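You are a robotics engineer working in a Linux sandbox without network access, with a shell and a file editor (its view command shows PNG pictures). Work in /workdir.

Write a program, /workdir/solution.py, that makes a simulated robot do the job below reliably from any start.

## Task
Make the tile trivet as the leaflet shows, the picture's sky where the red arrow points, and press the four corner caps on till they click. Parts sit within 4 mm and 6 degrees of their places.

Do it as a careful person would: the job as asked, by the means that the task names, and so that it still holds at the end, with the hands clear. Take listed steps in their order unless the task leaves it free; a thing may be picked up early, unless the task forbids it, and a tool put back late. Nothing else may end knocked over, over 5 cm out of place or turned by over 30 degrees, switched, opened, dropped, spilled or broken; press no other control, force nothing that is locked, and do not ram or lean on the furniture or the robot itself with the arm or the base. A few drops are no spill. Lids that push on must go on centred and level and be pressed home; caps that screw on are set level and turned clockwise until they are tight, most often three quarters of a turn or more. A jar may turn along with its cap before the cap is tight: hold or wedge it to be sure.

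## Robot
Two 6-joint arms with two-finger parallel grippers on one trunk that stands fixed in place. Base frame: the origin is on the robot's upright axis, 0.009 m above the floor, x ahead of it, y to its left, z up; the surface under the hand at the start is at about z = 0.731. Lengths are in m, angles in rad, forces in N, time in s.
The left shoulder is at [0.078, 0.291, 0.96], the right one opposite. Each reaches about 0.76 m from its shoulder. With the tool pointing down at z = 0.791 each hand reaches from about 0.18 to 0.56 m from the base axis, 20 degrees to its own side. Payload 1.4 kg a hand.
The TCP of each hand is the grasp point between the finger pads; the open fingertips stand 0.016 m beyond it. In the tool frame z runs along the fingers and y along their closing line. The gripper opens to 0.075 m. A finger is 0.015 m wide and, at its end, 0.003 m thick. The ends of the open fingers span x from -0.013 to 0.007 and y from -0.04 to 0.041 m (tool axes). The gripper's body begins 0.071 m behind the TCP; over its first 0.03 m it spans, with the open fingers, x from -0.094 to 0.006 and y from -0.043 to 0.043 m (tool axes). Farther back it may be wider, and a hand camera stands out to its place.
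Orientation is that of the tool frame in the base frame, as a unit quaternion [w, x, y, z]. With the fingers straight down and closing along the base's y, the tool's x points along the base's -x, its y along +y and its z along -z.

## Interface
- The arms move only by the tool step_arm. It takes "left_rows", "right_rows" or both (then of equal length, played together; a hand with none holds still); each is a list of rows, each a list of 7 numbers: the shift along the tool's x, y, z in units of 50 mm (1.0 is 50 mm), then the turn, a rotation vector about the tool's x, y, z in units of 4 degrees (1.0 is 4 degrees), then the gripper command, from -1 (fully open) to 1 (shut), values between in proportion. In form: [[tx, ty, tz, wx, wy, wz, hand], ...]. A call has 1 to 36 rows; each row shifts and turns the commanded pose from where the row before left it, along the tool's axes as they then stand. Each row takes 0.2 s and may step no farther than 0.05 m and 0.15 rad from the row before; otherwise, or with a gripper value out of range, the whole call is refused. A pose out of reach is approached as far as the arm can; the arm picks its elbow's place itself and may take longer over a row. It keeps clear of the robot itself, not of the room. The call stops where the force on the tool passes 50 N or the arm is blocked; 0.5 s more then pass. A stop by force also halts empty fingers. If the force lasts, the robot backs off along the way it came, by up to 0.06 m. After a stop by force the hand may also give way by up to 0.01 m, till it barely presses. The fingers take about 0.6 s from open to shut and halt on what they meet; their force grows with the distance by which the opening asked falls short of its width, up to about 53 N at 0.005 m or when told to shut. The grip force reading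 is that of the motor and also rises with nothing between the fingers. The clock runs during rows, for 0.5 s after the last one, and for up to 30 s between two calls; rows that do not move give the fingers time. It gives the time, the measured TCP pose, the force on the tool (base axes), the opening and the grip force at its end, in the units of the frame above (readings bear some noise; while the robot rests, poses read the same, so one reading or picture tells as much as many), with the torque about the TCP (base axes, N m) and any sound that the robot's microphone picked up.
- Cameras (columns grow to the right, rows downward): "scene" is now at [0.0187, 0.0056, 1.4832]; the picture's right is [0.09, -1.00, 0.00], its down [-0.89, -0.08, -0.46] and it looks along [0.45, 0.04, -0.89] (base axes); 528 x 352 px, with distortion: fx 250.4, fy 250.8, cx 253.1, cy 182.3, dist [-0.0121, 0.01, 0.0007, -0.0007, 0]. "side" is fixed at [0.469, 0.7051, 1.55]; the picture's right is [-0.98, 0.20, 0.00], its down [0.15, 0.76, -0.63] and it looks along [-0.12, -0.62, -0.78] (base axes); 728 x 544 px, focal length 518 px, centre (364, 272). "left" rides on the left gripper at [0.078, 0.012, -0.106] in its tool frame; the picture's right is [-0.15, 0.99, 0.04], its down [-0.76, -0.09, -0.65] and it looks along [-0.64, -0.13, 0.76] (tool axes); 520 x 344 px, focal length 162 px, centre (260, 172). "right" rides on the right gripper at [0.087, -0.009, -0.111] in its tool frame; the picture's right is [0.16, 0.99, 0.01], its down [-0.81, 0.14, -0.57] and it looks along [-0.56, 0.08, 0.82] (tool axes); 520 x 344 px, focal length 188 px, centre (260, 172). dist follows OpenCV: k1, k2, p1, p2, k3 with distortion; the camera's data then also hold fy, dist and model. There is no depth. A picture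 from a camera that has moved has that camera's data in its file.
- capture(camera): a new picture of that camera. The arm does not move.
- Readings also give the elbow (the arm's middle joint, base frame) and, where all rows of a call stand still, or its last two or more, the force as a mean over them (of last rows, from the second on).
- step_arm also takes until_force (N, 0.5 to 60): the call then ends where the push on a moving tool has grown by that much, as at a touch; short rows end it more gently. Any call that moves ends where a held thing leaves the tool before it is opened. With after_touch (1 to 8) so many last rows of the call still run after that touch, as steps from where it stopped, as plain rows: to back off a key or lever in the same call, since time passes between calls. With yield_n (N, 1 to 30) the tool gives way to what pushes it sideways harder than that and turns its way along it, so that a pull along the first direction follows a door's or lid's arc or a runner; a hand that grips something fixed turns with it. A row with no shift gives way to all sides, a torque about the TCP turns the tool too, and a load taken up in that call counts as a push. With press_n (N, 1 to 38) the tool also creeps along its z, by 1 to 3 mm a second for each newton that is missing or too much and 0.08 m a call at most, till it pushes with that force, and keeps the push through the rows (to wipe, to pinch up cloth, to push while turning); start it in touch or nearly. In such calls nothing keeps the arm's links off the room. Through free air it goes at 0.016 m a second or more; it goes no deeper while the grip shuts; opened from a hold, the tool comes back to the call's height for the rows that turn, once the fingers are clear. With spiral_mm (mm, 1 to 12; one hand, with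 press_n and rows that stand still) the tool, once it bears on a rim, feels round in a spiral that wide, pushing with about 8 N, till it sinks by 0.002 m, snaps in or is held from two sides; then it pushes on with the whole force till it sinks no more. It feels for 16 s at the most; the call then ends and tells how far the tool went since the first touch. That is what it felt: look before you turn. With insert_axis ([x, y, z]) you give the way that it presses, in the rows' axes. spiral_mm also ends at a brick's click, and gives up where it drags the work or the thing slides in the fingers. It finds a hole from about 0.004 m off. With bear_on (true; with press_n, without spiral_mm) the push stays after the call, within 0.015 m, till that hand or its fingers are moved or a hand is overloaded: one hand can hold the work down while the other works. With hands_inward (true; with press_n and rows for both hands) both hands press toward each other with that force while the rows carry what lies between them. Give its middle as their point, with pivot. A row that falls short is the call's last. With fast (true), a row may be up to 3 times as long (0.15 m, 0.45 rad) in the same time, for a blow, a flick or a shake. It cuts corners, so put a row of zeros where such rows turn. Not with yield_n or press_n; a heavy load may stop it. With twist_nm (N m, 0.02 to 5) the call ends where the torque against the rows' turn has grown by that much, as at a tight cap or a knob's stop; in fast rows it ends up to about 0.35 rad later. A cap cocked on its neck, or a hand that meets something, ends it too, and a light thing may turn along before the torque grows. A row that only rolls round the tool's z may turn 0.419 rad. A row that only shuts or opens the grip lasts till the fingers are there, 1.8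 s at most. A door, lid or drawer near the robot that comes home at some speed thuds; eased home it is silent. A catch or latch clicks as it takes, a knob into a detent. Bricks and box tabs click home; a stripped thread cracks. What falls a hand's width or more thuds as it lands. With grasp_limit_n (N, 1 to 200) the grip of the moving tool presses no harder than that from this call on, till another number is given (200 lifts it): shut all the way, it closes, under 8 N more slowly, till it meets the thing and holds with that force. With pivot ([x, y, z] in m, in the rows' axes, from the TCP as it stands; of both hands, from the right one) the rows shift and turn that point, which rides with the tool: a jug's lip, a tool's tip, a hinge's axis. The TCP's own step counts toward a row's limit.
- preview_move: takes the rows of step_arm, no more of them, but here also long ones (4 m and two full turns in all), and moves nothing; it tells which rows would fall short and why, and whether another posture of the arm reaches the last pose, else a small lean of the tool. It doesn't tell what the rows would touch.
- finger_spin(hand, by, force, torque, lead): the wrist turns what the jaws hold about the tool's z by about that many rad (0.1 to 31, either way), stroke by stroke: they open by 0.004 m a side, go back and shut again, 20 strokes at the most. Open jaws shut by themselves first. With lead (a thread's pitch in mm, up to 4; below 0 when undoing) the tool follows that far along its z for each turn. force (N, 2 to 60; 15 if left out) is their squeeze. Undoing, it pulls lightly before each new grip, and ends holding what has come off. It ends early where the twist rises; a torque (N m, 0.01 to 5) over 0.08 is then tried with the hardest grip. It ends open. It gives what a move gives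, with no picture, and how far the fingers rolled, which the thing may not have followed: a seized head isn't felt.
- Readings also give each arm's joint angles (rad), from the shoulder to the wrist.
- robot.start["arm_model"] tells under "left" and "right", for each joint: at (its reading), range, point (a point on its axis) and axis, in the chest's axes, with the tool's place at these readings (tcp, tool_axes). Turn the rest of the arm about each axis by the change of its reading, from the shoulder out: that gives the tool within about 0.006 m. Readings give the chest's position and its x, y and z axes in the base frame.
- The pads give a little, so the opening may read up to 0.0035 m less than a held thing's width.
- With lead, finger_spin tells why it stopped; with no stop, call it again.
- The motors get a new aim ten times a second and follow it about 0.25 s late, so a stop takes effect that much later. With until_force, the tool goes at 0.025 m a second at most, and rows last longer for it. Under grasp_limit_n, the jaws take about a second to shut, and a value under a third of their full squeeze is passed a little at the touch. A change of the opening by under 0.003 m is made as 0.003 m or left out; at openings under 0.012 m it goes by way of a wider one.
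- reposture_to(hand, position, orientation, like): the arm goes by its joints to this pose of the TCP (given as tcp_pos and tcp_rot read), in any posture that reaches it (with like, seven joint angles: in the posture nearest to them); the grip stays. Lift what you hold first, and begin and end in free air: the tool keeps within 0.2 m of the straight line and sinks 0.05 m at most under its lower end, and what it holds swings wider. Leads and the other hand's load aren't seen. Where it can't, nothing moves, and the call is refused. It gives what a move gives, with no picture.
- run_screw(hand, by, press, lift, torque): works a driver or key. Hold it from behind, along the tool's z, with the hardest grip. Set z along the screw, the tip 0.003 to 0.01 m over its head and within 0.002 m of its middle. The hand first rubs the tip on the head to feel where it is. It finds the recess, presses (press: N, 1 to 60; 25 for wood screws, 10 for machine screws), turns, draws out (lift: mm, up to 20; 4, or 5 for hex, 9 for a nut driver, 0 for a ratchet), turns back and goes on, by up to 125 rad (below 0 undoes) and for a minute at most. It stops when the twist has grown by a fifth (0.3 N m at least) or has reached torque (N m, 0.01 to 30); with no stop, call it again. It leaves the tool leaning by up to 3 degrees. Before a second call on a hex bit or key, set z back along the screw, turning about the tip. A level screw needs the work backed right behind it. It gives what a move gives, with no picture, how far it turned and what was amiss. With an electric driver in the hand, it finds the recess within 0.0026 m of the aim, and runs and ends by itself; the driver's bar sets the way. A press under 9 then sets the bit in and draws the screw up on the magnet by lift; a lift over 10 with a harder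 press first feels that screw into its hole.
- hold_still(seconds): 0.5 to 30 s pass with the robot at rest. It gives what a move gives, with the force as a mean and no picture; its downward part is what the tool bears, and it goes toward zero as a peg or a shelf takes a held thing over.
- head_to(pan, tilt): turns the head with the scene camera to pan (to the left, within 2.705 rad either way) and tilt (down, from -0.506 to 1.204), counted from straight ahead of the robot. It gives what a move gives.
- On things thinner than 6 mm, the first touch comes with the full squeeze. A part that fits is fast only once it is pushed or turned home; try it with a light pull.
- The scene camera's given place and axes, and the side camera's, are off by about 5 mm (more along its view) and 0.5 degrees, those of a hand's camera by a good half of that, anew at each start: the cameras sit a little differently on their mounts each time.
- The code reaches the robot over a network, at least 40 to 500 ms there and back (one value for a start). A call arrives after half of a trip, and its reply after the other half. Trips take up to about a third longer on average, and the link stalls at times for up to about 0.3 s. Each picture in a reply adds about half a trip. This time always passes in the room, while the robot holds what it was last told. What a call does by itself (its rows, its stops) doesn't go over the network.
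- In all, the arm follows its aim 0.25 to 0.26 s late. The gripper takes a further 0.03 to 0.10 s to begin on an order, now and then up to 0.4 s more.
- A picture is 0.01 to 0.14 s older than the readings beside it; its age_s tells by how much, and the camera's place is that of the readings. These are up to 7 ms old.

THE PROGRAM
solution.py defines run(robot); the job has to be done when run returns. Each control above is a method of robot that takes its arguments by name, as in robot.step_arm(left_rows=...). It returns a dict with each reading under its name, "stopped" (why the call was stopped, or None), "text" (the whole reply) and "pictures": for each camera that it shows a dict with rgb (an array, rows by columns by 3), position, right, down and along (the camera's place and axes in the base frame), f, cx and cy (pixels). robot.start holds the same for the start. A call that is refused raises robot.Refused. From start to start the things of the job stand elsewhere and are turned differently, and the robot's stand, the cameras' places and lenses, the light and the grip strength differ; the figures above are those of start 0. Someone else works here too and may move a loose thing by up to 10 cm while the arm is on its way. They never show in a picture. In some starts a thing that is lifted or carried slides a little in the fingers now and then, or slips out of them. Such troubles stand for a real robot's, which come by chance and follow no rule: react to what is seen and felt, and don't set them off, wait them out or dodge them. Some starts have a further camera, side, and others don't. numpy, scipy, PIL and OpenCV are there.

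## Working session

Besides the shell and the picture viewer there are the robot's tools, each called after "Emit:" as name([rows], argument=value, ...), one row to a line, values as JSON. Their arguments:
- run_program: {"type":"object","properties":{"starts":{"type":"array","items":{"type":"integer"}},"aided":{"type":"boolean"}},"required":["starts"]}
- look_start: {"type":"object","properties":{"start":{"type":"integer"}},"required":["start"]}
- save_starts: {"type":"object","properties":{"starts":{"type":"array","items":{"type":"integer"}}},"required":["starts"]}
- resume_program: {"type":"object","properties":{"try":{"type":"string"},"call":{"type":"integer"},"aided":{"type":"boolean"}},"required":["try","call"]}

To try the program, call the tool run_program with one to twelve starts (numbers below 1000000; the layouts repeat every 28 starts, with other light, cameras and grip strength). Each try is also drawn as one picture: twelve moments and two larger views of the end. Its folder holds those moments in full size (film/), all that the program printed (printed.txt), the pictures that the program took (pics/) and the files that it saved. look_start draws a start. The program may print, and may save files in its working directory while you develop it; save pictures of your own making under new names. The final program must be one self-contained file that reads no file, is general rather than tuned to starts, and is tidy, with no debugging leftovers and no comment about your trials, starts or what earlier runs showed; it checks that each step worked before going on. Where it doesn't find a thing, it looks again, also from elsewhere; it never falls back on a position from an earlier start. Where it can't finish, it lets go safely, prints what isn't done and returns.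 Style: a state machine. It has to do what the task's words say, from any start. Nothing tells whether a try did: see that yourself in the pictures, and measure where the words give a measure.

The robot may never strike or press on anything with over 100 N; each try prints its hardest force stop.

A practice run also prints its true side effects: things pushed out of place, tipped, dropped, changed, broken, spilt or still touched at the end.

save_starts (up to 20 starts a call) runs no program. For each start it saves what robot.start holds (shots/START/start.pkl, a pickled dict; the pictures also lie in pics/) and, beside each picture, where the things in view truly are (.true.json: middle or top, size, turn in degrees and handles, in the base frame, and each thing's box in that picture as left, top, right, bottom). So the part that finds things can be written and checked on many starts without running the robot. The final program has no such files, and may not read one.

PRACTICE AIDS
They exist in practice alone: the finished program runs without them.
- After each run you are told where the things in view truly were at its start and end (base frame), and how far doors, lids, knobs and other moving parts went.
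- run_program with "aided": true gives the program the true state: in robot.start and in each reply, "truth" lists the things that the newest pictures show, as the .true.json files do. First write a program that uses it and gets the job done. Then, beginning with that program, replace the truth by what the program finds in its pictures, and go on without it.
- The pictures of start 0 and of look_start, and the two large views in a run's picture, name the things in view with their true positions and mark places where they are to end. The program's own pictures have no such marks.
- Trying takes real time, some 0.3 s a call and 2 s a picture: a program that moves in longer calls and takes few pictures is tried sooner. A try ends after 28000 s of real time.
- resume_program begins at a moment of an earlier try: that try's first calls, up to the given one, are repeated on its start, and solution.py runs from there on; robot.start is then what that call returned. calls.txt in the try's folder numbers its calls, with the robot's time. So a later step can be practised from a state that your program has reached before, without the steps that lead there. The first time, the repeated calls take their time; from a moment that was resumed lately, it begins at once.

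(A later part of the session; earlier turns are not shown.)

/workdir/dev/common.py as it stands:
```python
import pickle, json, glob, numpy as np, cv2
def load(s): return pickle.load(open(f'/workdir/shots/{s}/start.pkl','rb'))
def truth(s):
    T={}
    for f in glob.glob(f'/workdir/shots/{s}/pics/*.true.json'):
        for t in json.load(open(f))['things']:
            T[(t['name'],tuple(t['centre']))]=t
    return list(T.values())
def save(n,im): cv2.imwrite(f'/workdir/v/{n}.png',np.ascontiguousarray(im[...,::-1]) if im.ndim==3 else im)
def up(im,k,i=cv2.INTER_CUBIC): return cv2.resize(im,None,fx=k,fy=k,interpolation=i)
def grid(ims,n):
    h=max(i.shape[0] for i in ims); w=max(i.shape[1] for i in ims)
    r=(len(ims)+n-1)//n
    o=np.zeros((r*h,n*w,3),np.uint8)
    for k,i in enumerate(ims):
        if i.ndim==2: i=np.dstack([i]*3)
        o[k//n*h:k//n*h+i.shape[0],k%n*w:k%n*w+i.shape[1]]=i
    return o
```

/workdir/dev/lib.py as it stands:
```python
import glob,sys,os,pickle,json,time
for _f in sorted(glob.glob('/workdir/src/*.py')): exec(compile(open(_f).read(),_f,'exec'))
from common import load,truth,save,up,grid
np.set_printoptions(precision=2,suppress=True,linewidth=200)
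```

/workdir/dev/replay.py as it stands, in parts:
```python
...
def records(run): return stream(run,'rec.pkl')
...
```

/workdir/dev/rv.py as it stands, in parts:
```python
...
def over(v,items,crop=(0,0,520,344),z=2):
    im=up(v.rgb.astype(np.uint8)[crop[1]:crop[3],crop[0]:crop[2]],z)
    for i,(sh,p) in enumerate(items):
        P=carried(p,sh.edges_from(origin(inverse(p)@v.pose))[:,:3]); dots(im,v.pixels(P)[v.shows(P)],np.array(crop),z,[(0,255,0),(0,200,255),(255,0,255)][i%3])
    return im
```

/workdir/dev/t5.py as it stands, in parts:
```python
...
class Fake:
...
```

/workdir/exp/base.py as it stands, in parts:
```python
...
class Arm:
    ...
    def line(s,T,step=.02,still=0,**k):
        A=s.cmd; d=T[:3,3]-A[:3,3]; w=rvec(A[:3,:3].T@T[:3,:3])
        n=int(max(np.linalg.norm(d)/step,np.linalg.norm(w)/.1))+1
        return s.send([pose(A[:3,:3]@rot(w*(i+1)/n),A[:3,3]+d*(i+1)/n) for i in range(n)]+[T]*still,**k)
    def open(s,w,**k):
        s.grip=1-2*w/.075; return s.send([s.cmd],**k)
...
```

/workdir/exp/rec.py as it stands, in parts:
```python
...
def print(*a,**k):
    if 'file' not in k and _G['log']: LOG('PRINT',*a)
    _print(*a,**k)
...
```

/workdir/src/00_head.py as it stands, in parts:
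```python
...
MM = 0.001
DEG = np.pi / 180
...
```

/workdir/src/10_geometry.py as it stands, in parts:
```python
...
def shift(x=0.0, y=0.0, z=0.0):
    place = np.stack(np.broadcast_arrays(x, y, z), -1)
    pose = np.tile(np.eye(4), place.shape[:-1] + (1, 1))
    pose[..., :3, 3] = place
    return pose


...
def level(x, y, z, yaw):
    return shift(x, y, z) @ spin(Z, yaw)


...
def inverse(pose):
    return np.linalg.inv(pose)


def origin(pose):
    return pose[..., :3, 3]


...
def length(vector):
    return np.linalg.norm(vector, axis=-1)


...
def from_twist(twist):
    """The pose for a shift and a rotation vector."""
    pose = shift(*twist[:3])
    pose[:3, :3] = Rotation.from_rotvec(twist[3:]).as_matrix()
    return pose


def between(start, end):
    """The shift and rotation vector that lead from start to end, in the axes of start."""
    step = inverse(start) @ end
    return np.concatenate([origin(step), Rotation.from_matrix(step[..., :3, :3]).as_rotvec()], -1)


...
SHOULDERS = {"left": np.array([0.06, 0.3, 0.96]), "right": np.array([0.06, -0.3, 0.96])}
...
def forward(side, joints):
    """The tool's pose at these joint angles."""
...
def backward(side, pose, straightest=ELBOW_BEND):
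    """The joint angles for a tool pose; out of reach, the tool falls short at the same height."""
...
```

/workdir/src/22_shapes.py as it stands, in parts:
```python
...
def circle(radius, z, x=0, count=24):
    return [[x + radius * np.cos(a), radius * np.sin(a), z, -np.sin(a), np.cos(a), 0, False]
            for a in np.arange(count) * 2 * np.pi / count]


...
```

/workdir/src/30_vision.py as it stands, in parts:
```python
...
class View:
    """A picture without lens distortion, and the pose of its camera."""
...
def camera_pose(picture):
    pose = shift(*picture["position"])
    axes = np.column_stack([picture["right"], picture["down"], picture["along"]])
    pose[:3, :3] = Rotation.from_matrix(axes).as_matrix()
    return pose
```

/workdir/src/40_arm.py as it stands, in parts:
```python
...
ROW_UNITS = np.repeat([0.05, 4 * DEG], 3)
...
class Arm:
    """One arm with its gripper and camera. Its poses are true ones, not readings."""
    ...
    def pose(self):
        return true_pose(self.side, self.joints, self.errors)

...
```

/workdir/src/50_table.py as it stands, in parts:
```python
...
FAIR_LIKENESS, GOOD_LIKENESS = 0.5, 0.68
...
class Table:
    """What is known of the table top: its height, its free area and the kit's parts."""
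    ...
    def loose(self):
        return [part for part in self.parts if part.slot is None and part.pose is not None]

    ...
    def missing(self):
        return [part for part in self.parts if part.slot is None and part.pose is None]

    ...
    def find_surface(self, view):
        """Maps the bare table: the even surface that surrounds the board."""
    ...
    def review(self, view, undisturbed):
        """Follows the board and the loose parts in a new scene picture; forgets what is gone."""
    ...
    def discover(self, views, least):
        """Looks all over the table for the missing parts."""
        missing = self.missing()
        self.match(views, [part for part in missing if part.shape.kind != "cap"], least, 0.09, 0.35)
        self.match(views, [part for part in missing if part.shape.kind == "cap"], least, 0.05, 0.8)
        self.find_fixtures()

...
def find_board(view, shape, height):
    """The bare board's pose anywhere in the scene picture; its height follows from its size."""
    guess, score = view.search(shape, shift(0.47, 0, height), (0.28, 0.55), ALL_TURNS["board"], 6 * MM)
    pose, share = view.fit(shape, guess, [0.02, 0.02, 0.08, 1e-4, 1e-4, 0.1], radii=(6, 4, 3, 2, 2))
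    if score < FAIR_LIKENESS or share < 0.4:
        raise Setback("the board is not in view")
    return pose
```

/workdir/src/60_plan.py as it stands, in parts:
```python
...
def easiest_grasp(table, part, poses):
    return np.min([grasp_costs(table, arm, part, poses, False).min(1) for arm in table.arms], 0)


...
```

Emit:
run_program(starts=[16,17,19,20,22,23,24,25,26,27], aided=true)

```text
start 16: the program ran to its end; ended at 16 s after 10 calls; force stops 0; side effects: none; picture: runs/020_start16/film.png
truly, at the start (base frame, m): trivet board middle [0.411, -0.205, 0.749], turned -101.0 degrees; short rail middle [0.283, -0.201, 0.738], turned -105.0 degrees; long rail middle [0.244, -0.102, 0.738], turned -95.0 degrees; short rail middle [0.196, -0.456, 0.738], turned 67.0 degrees; long rail middle [0.37, 0.075, 0.738], turned -119.0 degrees; sun tile middle [0.436, -0.557, 0.736], turned 36.0 degrees; cloud tile middle [0.313, -0.572, 0.736], turned -96.0 degrees; balloon tile middle [0.541, 0.001, 0.736], turned 105.0 degrees; birds tile middle [0.527, -0.489, 0.736], turned -117.0 degrees; peak tile middle [0.583, 0.114, 0.736], turned 143.0 degrees; ridge tile middle [0.452, -0.387, 0.736], turned 90.0 degrees; basket tile middle [0.338, 0.18, 0.736], turned -48.0 degrees; house tile middle [0.415, -0.664, 0.736], turned -41.0 degrees; swan tile middle [0.363, -0.429, 0.736], turned 122.0 degrees; boat tile middle [0.463, 0.077, 0.736], turned 126.0 degrees; fir tile middle [0.455, -0.025, 0.736], turned -84.0 degrees
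truly, at the end (base frame, m): trivet board middle [0.411, -0.205, 0.749], turned -101.0 degrees; short rail middle [0.283, -0.201, 0.738], turned -105.0 degrees; long rail middle [0.244, -0.102, 0.738], turned -95.0 degrees; short rail middle [0.196, -0.456, 0.738], turned 67.0 degrees; long rail middle [0.37, 0.075, 0.738], turned -119.0 degrees; sun tile middle [0.436, -0.557, 0.736], turned 36.0 degrees; cloud tile middle [0.313, -0.572, 0.736], turned -96.0 degrees; balloon tile middle [0.541, 0.001, 0.736], turned 105.0 degrees; birds tile middle [0.527, -0.489, 0.736], turned -117.0 degrees; peak tile middle [0.583, 0.114, 0.736], turned 143.0 degrees; ridge tile middle [0.452, -0.387, 0.736], turned 90.0 degrees; basket tile middle [0.338, 0.18, 0.736], turned -48.0 degrees; house tile middle [0.415, -0.664, 0.736], turned -41.0 degrees; swan tile middle [0.363, -0.429, 0.736], turned 122.0 degrees; boat tile middle [0.463, 0.077, 0.736], turned 126.0 degrees; fir tile middle [0.455, -0.025, 0.736], turned -84.0 degrees

start 17: the program ran to its end; ended at 14 s after 10 calls; force stops 0; side effects: none; picture: runs/020_start17/film.png
truly, at the start (base frame, m): trivet board middle [0.486, 0.057, 0.759], turned -84.0 degrees; short rail middle [0.311, 0.347, 0.749], turned -74.0 degrees; long rail middle [0.348, -0.216, 0.749], turned -97.0 degrees; short rail middle [0.265, 0.1, 0.749], turned -82.0 degrees; long rail middle [0.325, 0.031, 0.749], turned -83.0 degrees; sun tile middle [0.59, -0.423, 0.747], turned 20.0 degrees; cloud tile middle [0.372, 0.474, 0.747], turned 127.0 degrees; balloon tile middle [0.475, -0.223, 0.747], turned 60.0 degrees; birds tile middle [0.615, -0.084, 0.747], turned 5.0 degrees; peak tile middle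 [0.469, -0.123, 0.747], turned 108.0 degrees; ridge tile middle [0.612, -0.256, 0.747], turned 133.0 degrees; basket tile middle [0.225, 0.41, 0.747], turned 8.0 degrees; house tile middle [0.494, 0.372, 0.747], turned 22.0 degrees; swan tile middle [0.488, 0.274, 0.747], turned -164.0 degrees; boat tile middle [0.64, 0.331, 0.747], turned -10.0 degrees; fir tile middle [0.579, 0.235, 0.747], turned -149.0 degrees
truly, at the end (base frame, m): trivet board middle [0.486, 0.057, 0.759], turned -84.0 degrees; short rail middle [0.311, 0.347, 0.749], turned -74.0 degrees; long rail middle [0.348, -0.216, 0.749], turned -97.0 degrees; short rail middle [0.265, 0.1, 0.749], turned -82.0 degrees; long rail middle [0.325, 0.031, 0.749], turned -83.0 degrees; sun tile middle [0.59, -0.423, 0.747], turned 20.0 degrees; cloud tile middle [0.372, 0.474, 0.747], turned 127.0 degrees; balloon tile middle [0.475, -0.223, 0.747], turned 60.0 degrees; birds tile middle [0.615, -0.084, 0.747], turned 5.0 degrees; peak tile middle [0.469, -0.123, 0.747], turned 108.0 degrees; ridge tile middle [0.612, -0.256, 0.747], turned 133.0 degrees; basket tile middle [0.225, 0.41, 0.747], turned 8.0 degrees; house tile middle [0.494, 0.372, 0.747], turned 22.0 degrees; swan tile middle [0.488, 0.274, 0.747], turned -164.0 degrees; boat tile middle [0.64, 0.331, 0.747], turned -10.0 degrees; fir tile middle [0.579, 0.235, 0.747], turned -149.0 degrees

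start 19: the program ran to its end; ended at 13 s after 10 calls; force stops 0; side effects: none; picture: runs/020_start19/film.png
truly, at the start (base frame, m): trivet board middle [0.482, -0.108, 0.754], turned -81.0 degrees; short rail middle [0.277, 0.156, 0.743], turned -73.0 degrees; long rail middle [0.276, -0.044, 0.743], turned -82.0 degrees; short rail middle [0.448, -0.449, 0.743], turned 89.0 degrees; long rail middle [0.352, -0.127, 0.743], turned -81.0 degrees; sun tile middle [0.654, -0.353, 0.741], turned 31.0 degrees; cloud tile middle [0.366, 0.301, 0.741], turned -39.0 degrees; balloon tile middle [0.375, -0.439, 0.741], turned -53.0 degrees; birds tile middle [0.576, 0.244, 0.741], turned 77.0 degrees; peak tile middle [0.553, -0.551, 0.741], turned -45.0 degrees; ridge tile middle [0.543, -0.413, 0.741], turned 143.0 degrees; basket tile middle [0.508, -0.291, 0.741], turned -64.0 degrees; house tile middle [0.476, 0.134, 0.741], turned 10.0 degrees; swan tile middle [0.563, 0.091, 0.741], turned 54.0 degrees; boat tile middle [0.376, -0.34, 0.741], turned -172.0 degrees; fir tile middle [0.438, 0.224, 0.741], turned 38.0 degrees
truly, at the end (base frame, m): trivet board middle [0.482, -0.108, 0.754], turned -81.0 degrees; short rail middle [0.277, 0.156, 0.743], turned -73.0 degrees; long rail middle [0.276, -0.044, 0.743], turned -82.0 degrees; short rail middle [0.448, -0.449, 0.743], turned 89.0 degrees; long rail middle [0.352, -0.127, 0.743], turned -81.0 degrees; sun tile middle [0.654, -0.353, 0.741], turned 31.0 degrees; cloud tile middle [0.366, 0.301, 0.741], turned -39.0 degrees; balloon tile middle [0.375, -0.439, 0.741], turned -53.0 degrees; birds tile middle [0.576, 0.244, 0.741], turned 77.0 degrees; peak tile middle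 [0.553, -0.551, 0.741], turned -45.0 degrees; ridge tile middle [0.543, -0.413, 0.741], turned 143.0 degrees; basket tile middle [0.508, -0.291, 0.741], turned -64.0 degrees; house tile middle [0.476, 0.134, 0.741], turned 10.0 degrees; swan tile middle [0.563, 0.091, 0.741], turned 54.0 degrees; boat tile middle [0.376, -0.34, 0.741], turned -172.0 degrees; fir tile middle [0.438, 0.224, 0.741], turned 38.0 degrees

start 20: the program ran to its end; ended at 15 s after 10 calls; force stops 0; side effects: none; picture: runs/020_start20/film.png
truly, at the start (base frame, m): trivet board middle [0.517, 0.107, 0.754], turned -91.0 degrees; short rail middle [0.355, 0.18, 0.743], turned 79.0 degrees; long rail middle [0.324, -0.063, 0.743], turned -92.0 degrees; short rail middle [0.286, 0.157, 0.743], turned -86.0 degrees; long rail middle [0.424, 0.412, 0.743], turned 78.0 degrees; sun tile middle [0.694, 0.452, 0.741], turned -101.0 degrees; cloud tile middle [0.592, 0.407, 0.741], turned 88.0 degrees; balloon tile middle [0.637, 0.322, 0.741], turned 79.0 degrees; birds tile middle [0.454, -0.265, 0.741], turned -137.0 degrees; peak tile middle [0.514, 0.42, 0.741], turned 86.0 degrees; ridge tile middle [0.478, 0.34, 0.741], turned -115.0 degrees; basket tile middle [0.594, -0.107, 0.741], turned 81.0 degrees; house tile middle [0.481, -0.19, 0.741], turned -135.0 degrees; swan tile middle [0.54, 0.508, 0.741], turned 151.0 degrees; boat tile middle [0.351, -0.356, 0.741], turned 37.0 degrees; fir tile middle [0.272, -0.233, 0.741], turned 155.0 degrees
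truly, at the end (base frame, m): trivet board middle [0.517, 0.107, 0.754], turned -91.0 degrees; short rail middle [0.355, 0.18, 0.743], turned 79.0 degrees; long rail middle [0.324, -0.063, 0.743], turned -92.0 degrees; short rail middle [0.286, 0.157, 0.743], turned -86.0 degrees; long rail middle [0.424, 0.412, 0.743], turned 78.0 degrees; sun tile middle [0.694, 0.452, 0.741], turned -101.0 degrees; cloud tile middle [0.592, 0.407, 0.741], turned 88.0 degrees; balloon tile middle [0.637, 0.322, 0.741], turned 79.0 degrees; birds tile middle [0.454, -0.265, 0.741], turned -137.0 degrees; peak tile middle [0.514, 0.42, 0.741], turned 86.0 degrees; ridge tile middle [0.478, 0.34, 0.741], turned -115.0 degrees; basket tile middle [0.594, -0.107, 0.741], turned 81.0 degrees; house tile middle [0.481, -0.19, 0.741], turned -135.0 degrees; swan tile middle [0.54, 0.508, 0.741], turned 151.0 degrees; boat tile middle [0.351, -0.356, 0.741], turned 37.0 degrees; fir tile middle [0.272, -0.233, 0.741], turned 155.0 degrees

start 22: the program ran to its end; ended at 15 s after 10 calls; force stops 0; side effects: none; picture: runs/020_start22/film.png
truly, at the start (base frame, m): trivet board middle [0.469, 0.119, 0.752], turned -83.0 degrees; short rail middle [0.617, 0.227, 0.741], turned 79.0 degrees; long rail middle [0.356, -0.198, 0.741], turned 89.0 degrees; short rail middle [0.271, 0.163, 0.741], turned 92.0 degrees; long rail middle [0.336, 0.092, 0.741], turned -81.0 degrees; sun tile middle [0.284, 0.325, 0.739], turned 37.0 degrees; cloud tile middle [0.536, 0.428, 0.739], turned -164.0 degrees; balloon tile middle [0.402, 0.393, 0.739], turned 81.0 degrees; birds tile middle [0.579, -0.283, 0.739], turned -48.0 degrees; peak tile middle [0.302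, 0.407, 0.739], turned -96.0 degrees; ridge tile middle [0.451, -0.067, 0.739], turned -80.0 degrees; basket tile middle [0.59, -0.071, 0.739], turned 36.0 degrees; house tile middle [0.428, -0.198, 0.739], turned 99.0 degrees; swan tile middle [0.262, -0.069, 0.739], turned 84.0 degrees; boat tile middle [0.385, -0.351, 0.739], turned 18.0 degrees; fir tile middle [0.444, 0.31, 0.739], turned -47.0 degrees
truly, at the end (base frame, m): trivet board middle [0.469, 0.119, 0.752], turned -83.0 degrees; short rail middle [0.617, 0.227, 0.741], turned 79.0 degrees; long rail middle [0.356, -0.198, 0.741], turned 89.0 degrees; short rail middle [0.271, 0.163, 0.741], turned 92.0 degrees; long rail middle [0.336, 0.092, 0.741], turned -81.0 degrees; sun tile middle [0.284, 0.325, 0.739], turned 37.0 degrees; cloud tile middle [0.536, 0.428, 0.739], turned -164.0 degrees; balloon tile middle [0.402, 0.393, 0.739], turned 81.0 degrees; birds tile middle [0.579, -0.283, 0.739], turned -48.0 degrees; peak tile middle [0.302, 0.407, 0.739], turned -96.0 degrees; ridge tile middle [0.451, -0.067, 0.739], turned -80.0 degrees; basket tile middle [0.59, -0.071, 0.739], turned 36.0 degrees; house tile middle [0.428, -0.198, 0.739], turned 99.0 degrees; swan tile middle [0.262, -0.069, 0.739], turned 84.0 degrees; boat tile middle [0.385, -0.351, 0.739], turned 18.0 degrees; fir tile middle [0.444, 0.31, 0.739], turned -47.0 degrees

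start 23: the program ran to its end; ended at 12 s after 10 calls; force stops 0; side effects: none; picture: runs/020_start23/film.png
truly, at the start (base frame, m): trivet board middle [0.561, 0.066, 0.765], turned -91.0 degrees; short rail middle [0.416, 0.119, 0.754], turned -82.0 degrees; long rail middle [0.342, 0.048, 0.754], turned -77.0 degrees; short rail middle [0.453, -0.29, 0.754], turned -72.0 degrees; long rail middle [0.425, 0.345, 0.754], turned -73.0 degrees; sun tile middle [0.591, 0.263, 0.752], turned -97.0 degrees; cloud tile middle [0.439, -0.103, 0.752], turned -50.0 degrees; balloon tile middle [0.358, -0.119, 0.752], turned 106.0 degrees; birds tile middle [0.569, -0.217, 0.752], turned -117.0 degrees; peak tile middle [0.585, 0.364, 0.752], turned 108.0 degrees; ridge tile middle [0.658, -0.156, 0.752], turned -116.0 degrees; basket tile middle [0.502, 0.465, 0.752], turned -154.0 degrees; house tile middle [0.693, -0.304, 0.752], turned 14.0 degrees; swan tile middle [0.565, -0.44, 0.752], turned 80.0 degrees; boat tile middle [0.349, 0.255, 0.752], turned 171.0 degrees; fir tile middle [0.489, 0.364, 0.752], turned 20.0 degrees
truly, at the end (base frame, m): trivet board middle [0.561, 0.066, 0.765], turned -91.0 degrees; short rail middle [0.416, 0.119, 0.754], turned -82.0 degrees; long rail middle [0.342, 0.048, 0.754], turned -77.0 degrees; short rail middle [0.453, -0.29, 0.754], turned -72.0 degrees; long rail middle [0.425, 0.345, 0.754], turned -73.0 degrees; sun tile middle [0.591, 0.263, 0.752], turned -97.0 degrees; cloud tile middle [0.439, -0.103, 0.752], turned -50.0 degrees; balloon tile middle [0.358, -0.119, 0.752], turned 106.0 degrees; birds tile middle [0.569, -0.217, 0.752], turned -117.0 degrees; peak tile middle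 [0.585, 0.364, 0.752], turned 108.0 degrees; ridge tile middle [0.658, -0.156, 0.752], turned -116.0 degrees; basket tile middle [0.502, 0.465, 0.752], turned -154.0 degrees; house tile middle [0.693, -0.304, 0.752], turned 14.0 degrees; swan tile middle [0.565, -0.44, 0.752], turned 80.0 degrees; boat tile middle [0.349, 0.255, 0.752], turned 171.0 degrees; fir tile middle [0.489, 0.364, 0.752], turned 20.0 degrees

start 24: the program ran to its end; ended at 14 s after 10 calls; force stops 0; side effects: none; picture: runs/020_start24/film.png
truly, at the start (base frame, m): trivet board middle [0.482, 0.033, 0.754], turned -91.0 degrees; short rail middle [0.347, 0.265, 0.744], turned -74.0 degrees; long rail middle [0.29, -0.052, 0.744], turned -83.0 degrees; short rail middle [0.378, -0.245, 0.744], turned -107.0 degrees; long rail middle [0.325, 0.045, 0.744], turned -87.0 degrees; sun tile middle [0.553, 0.285, 0.742], turned 62.0 degrees; cloud tile middle [0.512, 0.349, 0.742], turned 98.0 degrees; balloon tile middle [0.503, -0.126, 0.742], turned 85.0 degrees; birds tile middle [0.616, 0.338, 0.742], turned -9.0 degrees; peak tile middle [0.645, -0.231, 0.742], turned -129.0 degrees; ridge tile middle [0.634, -0.145, 0.742], turned 76.0 degrees; basket tile middle [0.408, 0.427, 0.742], turned -116.0 degrees; house tile middle [0.272, 0.306, 0.742], turned -164.0 degrees; swan tile middle [0.502, -0.284, 0.742], turned -40.0 degrees; boat tile middle [0.448, 0.339, 0.742], turned 22.0 degrees; fir tile middle [0.532, -0.209, 0.742], turned 24.0 degrees
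truly, at the end (base frame, m): trivet board middle [0.482, 0.033, 0.754], turned -91.0 degrees; short rail middle [0.347, 0.265, 0.744], turned -74.0 degrees; long rail middle [0.29, -0.052, 0.744], turned -83.0 degrees; short rail middle [0.378, -0.245, 0.744], turned -107.0 degrees; long rail middle [0.325, 0.045, 0.744], turned -87.0 degrees; sun tile middle [0.553, 0.285, 0.742], turned 62.0 degrees; cloud tile middle [0.512, 0.349, 0.742], turned 98.0 degrees; balloon tile middle [0.503, -0.126, 0.742], turned 85.0 degrees; birds tile middle [0.616, 0.338, 0.742], turned -9.0 degrees; peak tile middle [0.645, -0.231, 0.742], turned -129.0 degrees; ridge tile middle [0.634, -0.145, 0.742], turned 76.0 degrees; basket tile middle [0.408, 0.427, 0.742], turned -116.0 degrees; house tile middle [0.272, 0.306, 0.742], turned -164.0 degrees; swan tile middle [0.502, -0.284, 0.742], turned -40.0 degrees; boat tile middle [0.448, 0.339, 0.742], turned 22.0 degrees; fir tile middle [0.532, -0.209, 0.742], turned 24.0 degrees

start 25: the program ran to its end; ended at 13 s after 10 calls; force stops 0; side effects: none; picture: runs/020_start25/film.png
truly, at the start (base frame, m): trivet board middle [0.434, 0.04, 0.758], turned 96.0 degrees; short rail middle [0.312, -0.022, 0.747], turned -87.0 degrees; long rail middle [0.252, 0.095, 0.747], turned -83.0 degrees; short rail middle [0.314, 0.259, 0.747], turned -96.0 degrees; long rail middle [0.399, -0.292, 0.747], turned -84.0 degrees; sun tile middle [0.474, -0.297, 0.745], turned 159.0 degrees; cloud tile middle [0.404, 0.219, 0.745], turned -109.0 degrees; balloon tile middle [0.342, -0.374, 0.745], turned 176.0 degrees; birds tile middle [0.56, -0.456, 0.745], turned -4.0 degrees; peak tile middle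 [0.612, -0.347, 0.745], turned -58.0 degrees; ridge tile middle [0.588, -0.066, 0.745], turned 88.0 degrees; basket tile middle [0.439, 0.428, 0.745], turned -27.0 degrees; house tile middle [0.38, 0.317, 0.745], turned 166.0 degrees; swan tile middle [0.576, 0.029, 0.745], turned -165.0 degrees; boat tile middle [0.244, 0.264, 0.745], turned 47.0 degrees; fir tile middle [0.545, 0.447, 0.745], turned -13.0 degrees
truly, at the end (base frame, m): trivet board middle [0.434, 0.04, 0.758], turned 96.0 degrees; short rail middle [0.312, -0.022, 0.747], turned -87.0 degrees; long rail middle [0.252, 0.095, 0.747], turned -83.0 degrees; short rail middle [0.314, 0.259, 0.747], turned -96.0 degrees; long rail middle [0.399, -0.292, 0.747], turned -84.0 degrees; sun tile middle [0.474, -0.297, 0.745], turned 159.0 degrees; cloud tile middle [0.404, 0.219, 0.745], turned -109.0 degrees; balloon tile middle [0.342, -0.374, 0.745], turned 176.0 degrees; birds tile middle [0.56, -0.456, 0.745], turned -4.0 degrees; peak tile middle [0.612, -0.347, 0.745], turned -58.0 degrees; ridge tile middle [0.588, -0.066, 0.745], turned 88.0 degrees; basket tile middle [0.439, 0.428, 0.745], turned -27.0 degrees; house tile middle [0.38, 0.317, 0.745], turned 166.0 degrees; swan tile middle [0.576, 0.029, 0.745], turned -165.0 degrees; boat tile middle [0.244, 0.264, 0.745], turned 47.0 degrees; fir tile middle [0.545, 0.447, 0.745], turned -13.0 degrees

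start 26: the program ran to its end; ended at 13 s after 10 calls; force stops 0; side effects: none; picture: runs/020_start26/film.png
truly, at the start (base frame, m): trivet board middle [0.452, -0.067, 0.762], turned -73.0 degrees; short rail middle [0.253, -0.122, 0.751], turned 97.0 degrees; long rail middle [0.328, 0.167, 0.751], turned 102.0 degrees; short rail middle [0.419, -0.309, 0.751], turned -80.0 degrees; long rail middle [0.323, -0.086, 0.751], turned -71.0 degrees; sun tile middle [0.374, 0.211, 0.749], turned 122.0 degrees; cloud tile middle [0.488, -0.317, 0.749], turned -33.0 degrees; balloon tile middle [0.466, 0.246, 0.749], turned 180.0 degrees; birds tile middle [0.583, -0.27, 0.749], turned 110.0 degrees; peak tile middle [0.639, -0.187, 0.749], turned -84.0 degrees; ridge tile middle [0.45, -0.512, 0.749], turned -71.0 degrees; basket tile middle [0.555, 0.219, 0.749], turned -156.0 degrees; house tile middle [0.352, 0.312, 0.749], turned 28.0 degrees; swan tile middle [0.325, -0.396, 0.749], turned 70.0 degrees; boat tile middle [0.483, -0.438, 0.749], turned -118.0 degrees; fir tile middle [0.625, -0.346, 0.749], turned 57.0 degrees
truly, at the end (base frame, m): trivet board middle [0.452, -0.067, 0.762], turned -73.0 degrees; short rail middle [0.253, -0.122, 0.751], turned 97.0 degrees; long rail middle [0.328, 0.167, 0.751], turned 102.0 degrees; short rail middle [0.419, -0.309, 0.751], turned -80.0 degrees; long rail middle [0.323, -0.086, 0.751], turned -71.0 degrees; sun tile middle [0.374, 0.211, 0.749], turned 122.0 degrees; cloud tile middle [0.488, -0.317, 0.749], turned -33.0 degrees; balloon tile middle [0.466, 0.246, 0.749], turned 180.0 degrees; birds tile middle [0.583, -0.27, 0.749], turned 110.0 degrees; peak tile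 middle [0.639, -0.187, 0.749], turned -84.0 degrees; ridge tile middle [0.45, -0.512, 0.749], turned -71.0 degrees; basket tile middle [0.555, 0.219, 0.749], turned -156.0 degrees; house tile middle [0.352, 0.312, 0.749], turned 28.0 degrees; swan tile middle [0.325, -0.396, 0.749], turned 70.0 degrees; boat tile middle [0.483, -0.438, 0.749], turned -118.0 degrees; fir tile middle [0.625, -0.346, 0.749], turned 57.0 degrees

start 27: the program ran to its end; ended at 13 s after 10 calls; force stops 0; side effects: none; picture: runs/020_start27/film.png
truly, at the start (base frame, m): trivet board middle [0.528, -0.031, 0.749], turned -79.0 degrees; short rail middle [0.36, 0.192, 0.738], turned -79.0 degrees; long rail middle [0.314, -0.075, 0.738], turned -86.0 degrees; short rail middle [0.504, -0.34, 0.738], turned -109.0 degrees; long rail middle [0.381, -0.089, 0.738], turned -78.0 degrees; sun tile middle [0.558, -0.202, 0.736], turned -134.0 degrees; cloud tile middle [0.545, -0.482, 0.736], turned 158.0 degrees; balloon tile middle [0.442, 0.164, 0.736], turned -162.0 degrees; birds tile middle [0.708, -0.374, 0.736], turned -100.0 degrees; peak tile middle [0.333, 0.365, 0.736], turned -140.0 degrees; ridge tile middle [0.261, 0.141, 0.736], turned -166.0 degrees; basket tile middle [0.532, 0.323, 0.736], turned 166.0 degrees; house tile middle [0.54, 0.203, 0.736], turned 100.0 degrees; swan tile middle [0.41, -0.387, 0.736], turned -155.0 degrees; boat tile middle [0.651, -0.213, 0.736], turned 97.0 degrees; fir tile middle [0.554, 0.426, 0.736], turned -177.0 degrees
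truly, at the end (base frame, m): trivet board middle [0.528, -0.031, 0.749], turned -79.0 degrees; short rail middle [0.36, 0.192, 0.738], turned -79.0 degrees; long rail middle [0.314, -0.075, 0.738], turned -86.0 degrees; short rail middle [0.504, -0.34, 0.738], turned -109.0 degrees; long rail middle [0.381, -0.089, 0.738], turned -78.0 degrees; sun tile middle [0.558, -0.202, 0.736], turned -134.0 degrees; cloud tile middle [0.545, -0.482, 0.736], turned 158.0 degrees; balloon tile middle [0.442, 0.164, 0.736], turned -162.0 degrees; birds tile middle [0.708, -0.374, 0.736], turned -100.0 degrees; peak tile middle [0.333, 0.365, 0.736], turned -140.0 degrees; ridge tile middle [0.261, 0.141, 0.736], turned -166.0 degrees; basket tile middle [0.532, 0.323, 0.736], turned 166.0 degrees; house tile middle [0.54, 0.203, 0.736], turned 100.0 degrees; swan tile middle [0.41, -0.387, 0.736], turned -155.0 degrees; boat tile middle [0.651, -0.213, 0.736], turned 97.0 degrees; fir tile middle [0.554, 0.426, 0.736], turned -177.0 degrees
```

```bash
cd /workdir && cat > dev/w.py <<'EOF'
from lib import *
from t5 import Fake
names='sun cloud balloon birds peak ridge basket house swan boat fir path'.split()
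def runs(): return sorted(glob.glob('/workdir/runs/*/over.pkl'),key=lambda f:int(f.split('start')[1].split('/')[0]))
def world(f):
    d=pickle.load(open(f,'rb')); tr=list({(t['name'],tuple(t['centre'])):t for _,q in d for t in (q['things'] if isinstance(q,dict) else q)}.values())
    b=[t for t in tr if 'board' in t['name']][0]; k=(b['size'][0]+b['size'][1])/.436; z=b['foot_top_z'][0]
    B=level(*b['centre'][:2],z+.014*k,b['yaw']*DEG)
    T=Table([Arm(Fake(),h) for h in SHOULDERS],k,B)
    for a in T.arms: a.mount=shift(.083,0,-.108)
    s=View(d[0][0],camera_pose(d[0][0])); err=inverse(s.pose)@B@inverse(find_board(s,T.board.shape,.749))@s.pose
    V=[View(p,camera_pose(p)@err) for p,_ in d]
    T.find_surface(V[0]); T.review(V[0],True); T.discover(V[:1],GOOD_LIKENESS); m1=len(T.missing())
    if m1: T.discover(V,GOOD_LIKENESS)
    m2=len(T.missing())
    if m2: T.discover(V,FAIR_LIKENESS)
    return T,V,tr,(m1,m2,len(T.missing()))
if __name__=='__main__':
  for f in runs():
    T,V,tr,m=world(f); o=[]
    for i,p in enumerate(T.parts):
        if p.pose is None: o.append('MISSING '+p.name); continue
        c=[t for t in tr if t['name']==(names[i]+' tile' if i<12 else p.name)]
        if c and min(length(origin(p.pose)[:2]-t['centre'][:2]) for t in c)>.015: o.append('WRONG '+p.name)
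        e=easiest_grasp(T,p,p.pose[None])[0]
        if p.name=='cap': o.append('%d,%d:r%d c%.0f'%(*origin(p.pose)[:2]/MM,min(length((origin(p.pose)-s)[:2]) for s in SHOULDERS.values())/MM,e))
        elif e>6: o.append('%s c%.0f'%(p.name[:5],e))
    print(f.split('/')[-2],m,'min %.2f'%min(p.score for p in T.loose()),' | '.join(o),flush=True)
EOF
cd dev && python w.py
```

```text
019_start1 (0, 0, 0) min 0.78 437,-257:r380 c0 | 460,-302:r401 c0 | 402,326:r343 c0 | 469,327:r410 c0
019_start2 (0, 0, 0) min 0.76 401,-341:r344 c0 | 245,278:r187 c0 | 312,150:r294 c0 | 289,229:r239 c0
019_start4 (0, 0, 0) min 0.85 490,-250:r432 c0 | 330,186:r294 c0 | 313,-302:r254 c0 | 312,238:r260 c0
019_start6 (0, 0, 0) min 0.83 317,-270:r259 c0 | 465,283:r406 c0 | 374,-286:r314 c0 | 333,126:r324 c0
019_start7 (0, 0, 0) min 0.74 273,-266:r216 c0 | 397,282:r338 c0 | 426,250:r369 c0 | 386,-222:r336 c0
019_start8 (0, 0, 0) min 0.80 426,-490:r412 c0 | 566,69:r556 c1 | 325,134:r313 c0 | 626,-131:r590 c1
019_start9 (0, 0, 0) min 0.84 409,54:r427 c0 | 333,122:r326 c0 | 354,-345:r297 c0 | 440,-469:r416 c0
019_start11 (0, 0, 0) min 0.74 tile  cinf | 422,-266:r363 c0 | 465,326:r406 c0 | 538,-298:r478 c0 | 564,253:r507 c0
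019_start12 (0, 0, 0) min 0.85 382,-206:r335 c0 | 249,-234:r200 c0 | 322,169:r293 c0 | 457,123:r435 c0
019_start14 (0, 0, 0) min 0.83 tile  cinf | 345,-226:r295 c0 | 297,274:r239 c0 | 418,-297:r358 c0 | 289,326:r230 c0
020_start16 (0, 0, 0) min 0.70 374,-46:r403 c0 | 325,90:r338 c0 | 375,-490:r367 c0 | 526,-354:r469 c0
020_start17 (0, 0, 0) min 0.80 413,186:r371 c0 | 453,-275:r394 c0 | 483,422:r440 c0 | 601,114:r572 c1
020_start19 (0, 0, 0) min 0.85 638,-278:r578 c1 | 378,138:r356 c0 | 264,-270:r207 c0 | 534,162:r493 c0
020_start20 (0, 0, 0) min 0.82 457,-78:r455 c0 | 522,-118:r496 c0 | 282,362:r231 c0 | 363,394:r317 c0
020_start22 (0, 0, 0) min 0.72 short cinf | 273,-205:r234 c0 | 241,-126:r251 c0 | 518,334:r459 c0 | 594,545:r587 c1
020_start23 (0, 0, 0) min 0.81 367,-218:r317 c0 | 669,-102:r641 c2 | 362,385:r313 c0 | 430,509:r424 c0
020_start24 (0, 0, 0) min 0.83 569,-326:r510 c0 | 457,-110:r441 c0 | 502,486:r479 c0 | 264,165:r244 c0
020_start25 (0, 0, 0) min 0.78 477,-146:r445 c0 | 258,-302:r198 c0 | 549,218:r496 c0 | 470,266:r412 c0
020_start26 (0, 0, 0) min 0.81 397,134:r376 c0 | 358,-222:r308 c0 | 518,-274:r458 c0 | 216,178:r198 c0
020_start27 (0, 0, 0) min 0.84 649,-326:r590 c1 | 491,-218:r438 c0 | 557,266:r499 c0 | 634,110:r604 c2
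```

```bash
cd /workdir && cat > dev/k1.py <<'EOF'
from rv import *
def chain(run):
    """per side: list of (call, cmd joints before, cmd joints after, measured before, measured after, wrench, seg)"""
    out={s:[] for s in SHOULDERS}; cmd={}; meas={}; seg={s:0 for s in SHOULDERS}
    def pose(r,s):
        w,x,y,z=r[s+'_tcp_rot']; P=shift(*r[s+'_tcp_pos']); P[:3,:3]=Rotation.from_quat([x,y,z,w]).as_matrix(); return P
    for n,name,k,r in records(run):
        for s in SHOULDERS:
            if name=='start': cmd[s]=meas[s]=pose(r,s)
            elif name=='step_arm' and s+'_rows' in k:
                c0=cmd[s]; c=c0; path=[c]
                for row in k[s+'_rows']: c=c@from_twist(np.array(row[:6])*ROW_UNITS); path.append(c)
                m=pose(r,s)
                if r['stopped'] or 'press_n' in k: seg[s]+=1+100*('press_n' in k); c=m
                else: out[s].append((n,backward(s,np.array(path)),backward(s,meas[s]),backward(s,m),np.r_[r[s+'_contact_force'],r[s+'_wrist_torque']],seg[s]))
                cmd[s],meas[s]=c,m
    return out
def jac(s,q):
    P=forward(s,q); D=between(P,forward(s,q+1e-5*np.eye(6)))/1e-5
    return np.r_[P[:3,:3]@D[:,:3].T,P[:3,:3]@D[:,3:].T]
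if __name__=='__main__':
  D={}
  for run in '017_start0 017_start18 018_start18 018_start3 018_start13 018_start5'.split():
    D[run]=C=chain(run)
    for s in C:
        c=[x for x in C[s] if x[5]==0]
        if len(c)<60: c=[x for x in C[s] if x[5]<100]
        lag=np.array([x[1][-1]-x[3] for x in c]); tau=np.array([-jac(s,x[3]).T@x[4] for x in c])
        K=[np.polyfit(lag[:,j],tau[:,j],1)[0] for j in range(6)]
        print(run,s,len(c),'K',np.round(K),'r',np.array([np.corrcoef(lag[:,j],tau[:,j])[0,1] for j in range(6)]))
  pickle.dump(D,open('k1.pkl','wb'))
EOF
cd dev && python k1.py
```

```text
017_start0 left 576 K [ 9.  9. 13.  6.  3.  2.] r [0.17 0.2  0.2  0.11 0.12 0.12]
017_start0 right 229 K [ 5. 17. 20.  1.  3.  2.] r [0.11 0.3  0.3  0.01 0.13 0.13]
017_start18 left 1028 K [18. 32. 17.  4.  4.  3.] r [0.31 0.54 0.29 0.12 0.22 0.22]
017_start18 right 265 K [13. 34. 21.  6.  4.  2.] r [0.18 0.55 0.31 0.1  0.22 0.16]
018_start18 left 410 K [22.  7. 14.  3.  5.  4.] r [0.34 0.15 0.26 0.08 0.34 0.26]
018_start18 right 292 K [19.  9. 10.  3.  2.  2.] r [0.22 0.19 0.2  0.06 0.07 0.11]
018_start3 left 560 K [ 8. 12. 17.  8.  5.  2.] r [0.16 0.25 0.26 0.18 0.2  0.16]
018_start3 right 277 K [16. 10.  4. -1.  2.  2.] r [ 0.19  0.24  0.11 -0.03  0.08  0.15]
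018_start13 left 504 K [-1.  0.  2. -0.  1.  1.] r [-0.03  0.01  0.13 -0.02  0.05  0.13]
018_start13 right 753 K [21. 17. 13.  2.  7.  2.] r [0.31 0.34 0.25 0.06 0.44 0.11]
018_start5 left 247 K [21. 14. 13.  9.  7.  2.] r [0.3  0.23 0.17 0.15 0.39 0.12]
018_start5 right 532 K [13.  9.  9. -0.  5.  2.] r [ 0.26  0.21  0.24 -0.01  0.26  0.14]
```

```bash
cd /workdir && cat > dev/k2.py <<'EOF'
from k1 import *
D=pickle.load(open('k1.pkl','rb')); A=[];B=[]
for run,C in D.items():
  for s,c in C.items():
    for a,b in zip(c,c[1:]):
        if a[5]==b[5] and b[5]<100:
            A.append((b[1][-1]-b[3])-(a[1][-1]-a[3])); B.append(-jac(s,b[3]).T@b[4]+jac(s,a[3]).T@a[4])
A=np.array(A);B=np.array(B)
for j in range(6):
    m=np.abs(A[:,j])>np.percentile(np.abs(A[:,j]),97); print(j,m.sum(),np.abs(A[m,j]).min().round(3),np.polyfit(A[m,j],B[m,j],1),np.corrcoef(A[m,j],B[m,j])[0,1])
import matplotlib; matplotlib.use('Agg'); import matplotlib.pyplot as plt
EOF
cd dev && python k2.py 2>&1 | tail -9; cat > k3.py <<'EOF'
from k1 import *
D=pickle.load(open('k1.pkl','rb'))
def panel(x,y,xl,yl,t,W=300,H=200):
    im=np.full((H,W,3),255,np.uint8); cv2.line(im,(W//2,0),(W//2,H),(200,200,200)); cv2.line(im,(0,H//2),(W,H//2),(200,200,200)); cv2.rectangle(im,(0,0),(W-1,H-1),(0,0,0))
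    for a,b in zip(x,y): cv2.circle(im,(int(W/2+np.clip(a/xl,-.98,.98)*W/2),int(H/2-b/yl*H/2)),1,(0,0,200),-1)
    cv2.putText(im,t,(3,12),0,.4,(200,0,0)); return im
if __name__=='__main__':
  ims=[]
  for run,s in ('017_start0','right'),('018_start3','left'),('018_start13','right'),('018_start5','right'):
    c=[x for x in D[run][s] if x[5]<100]
    lag=np.array([x[1][-1]-x[3] for x in c]); d=np.array([x[1][-1]-x[2] for x in c]); mv=np.array([x[3]-x[2] for x in c])
    for j in range(6): ims.append(panel(d[:,j],lag[:,j],.04,.015,f'{run} {s} j{j}'))
  save('a',grid(ims,6))
EOF
python k3.py
```

```text
2 172 0.025 [ 9.4 -0.2] 0.39514672722906335
3 172 0.022 [7.9  0.02] 0.4158194718607803
4 172 0.011 [ 2.62 -0.  ] 0.24395376920522277
5 172 0.012 [ 1.25 -0.01] 0.2662929325501627
Traceback (most recent call last):
  File "/workdir/dev/k2.py", line 11, in <module>
    import matplotlib; matplotlib.use('Agg'); import matplotlib.pyplot as plt
    ^^^^^^^^^^^^^^^^^
ModuleNotFoundError: No module named 'matplotlib'
```

View /workdir/v/a.png

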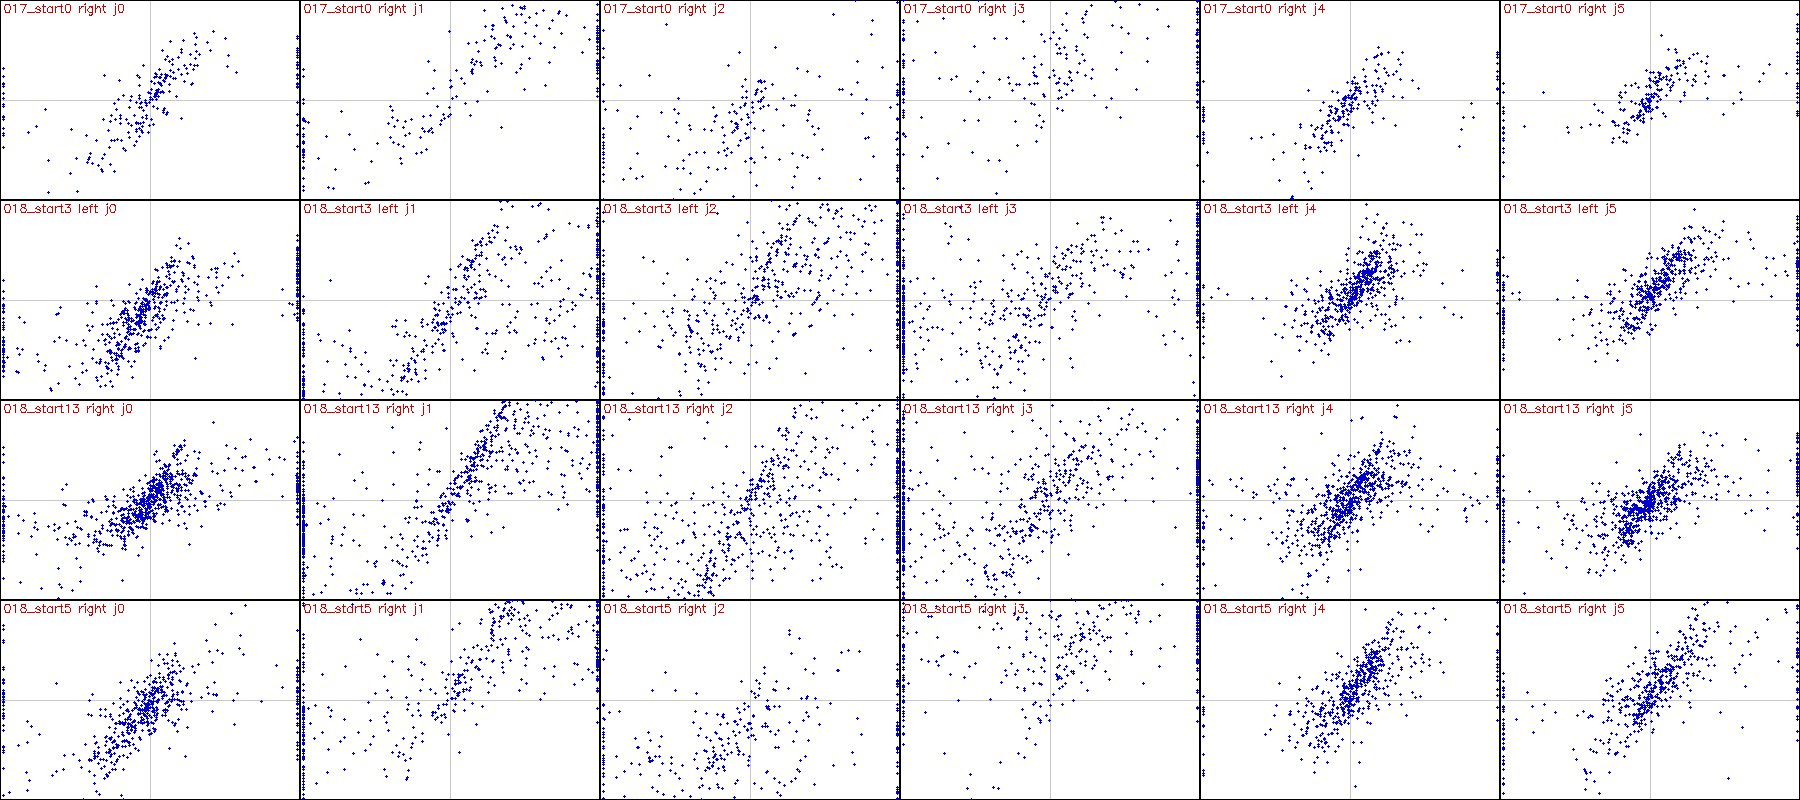

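```bash
cd /workdir && cat > dev/k2.py <<'EOF'
from k1 import *
D=pickle.load(open('k1.pkl','rb'))
for run,C in list(D.items()):
  for s,c in C.items():
    A=[];B=[]
    for a,b in zip(c,c[1:]):
        if a[5]==b[5] and length(a[4][:3]-b[4][:3])>3 and np.abs(b[3]-b[2]).max()<.15:
            P=forward(s,b[1]); dq=backward(s,forward(s,b[2])@inverse(P[0])@P[-1])-b[2] if b[5]>=100 else b[1][-1]-b[1][0]
            if b[5]>=100: continue
            A.append(dq-(b[3]-b[2])); B.append(-jac(s,b[3]).T@b[4]+jac(s,a[3]).T@a[4])
    A=np.array(A);B=np.array(B)
    print(run,s,len(A),np.round((A*B).sum(0)/(A*A).sum(0)),np.array([np.corrcoef(A[:,j],B[:,j])[0,1] for j in range(6)]))
EOF
cd dev && python k2.py 2>&1 | tail -12
```

```text
017_start0 left 137 [20.  9. 64. 16.  1.  7.] [0.21 0.13 0.43 0.13 0.04 0.22]
017_start0 right 58 [20. 28. 41. 10.  9.  3.] [0.17 0.35 0.34 0.1  0.21 0.09]
017_start18 left 183 [26. 37. 62.  7.  5.  8.] [0.23 0.46 0.5  0.12 0.13 0.23]
017_start18 right 76 [17. 27. 56. -5.  5.  7.] [ 0.15  0.33  0.45 -0.04  0.13  0.27]
018_start18 left 79 [35. 30. 31.  9.  8.  8.] [0.3  0.46 0.25 0.12 0.21 0.27]
018_start18 right 91 [16.  8. 31.  3. 10.  8.] [0.16 0.11 0.35 0.03 0.24 0.25]
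018_start3 left 107 [36. 36. 34. 16. 10. 12.] [0.33 0.44 0.27 0.24 0.18 0.36]
018_start3 right 65 [ -0.  12.  16. -13.   2.   3.] [-0.01  0.16  0.22 -0.14  0.05  0.08]
018_start13 left 131 [-8. -3. 34.  1. -7.  1.] [-0.07 -0.02  0.27 -0.01 -0.15  0.02]
018_start13 right 160 [29. 37. 50. 15.  8.  8.] [0.29 0.44 0.38 0.24 0.24 0.21]
018_start5 left 75 [38.  7. 37. 15.  6. -3.] [ 0.37  0.07  0.3   0.16  0.16 -0.11]
018_start5 right 111 [37. 34. 54.  2.  7.  1.] [0.31 0.45 0.49 0.03 0.17 0.02]
```

```bash
cd /workdir && cat > dev/k2.py <<'EOF'
from k1 import *
D=pickle.load(open('k1.pkl','rb')); A=[];B=[]
for run,C in list(D.items()):
  for s,c in C.items():
    for a,b in zip(c,c[1:]):
        if a[5]==b[5] and np.abs(b[3]-b[2]).max()<.12 and len(b[1])<12:
            P=forward(s,b[1]); G=forward(s,b[2])@inverse(P[0])@P[-1]
            if length(origin(G)-origin(forward(s,b[3])))<.011: continue
            A.append(backward(s,G)-b[3]); B.append(-jac(s,b[3]).T@b[4]+jac(s,a[3]).T@a[4])
A=np.array(A);B=np.array(B)
print(len(A),np.round((A*B).sum(0)/(A*A).sum(0)),np.array([np.corrcoef(A[:,j],B[:,j])[0,1] for j in range(6)]),A.std(0)*1000)
EOF
cd dev && python k2.py 2>&1 | tail -12
```

```text
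233 [38. 54. 30.  8.  6.  2.] [0.46 0.75 0.49 0.4  0.37 0.14] [ 5.56 21.26 15.69 27.02 10.13  5.32]
```

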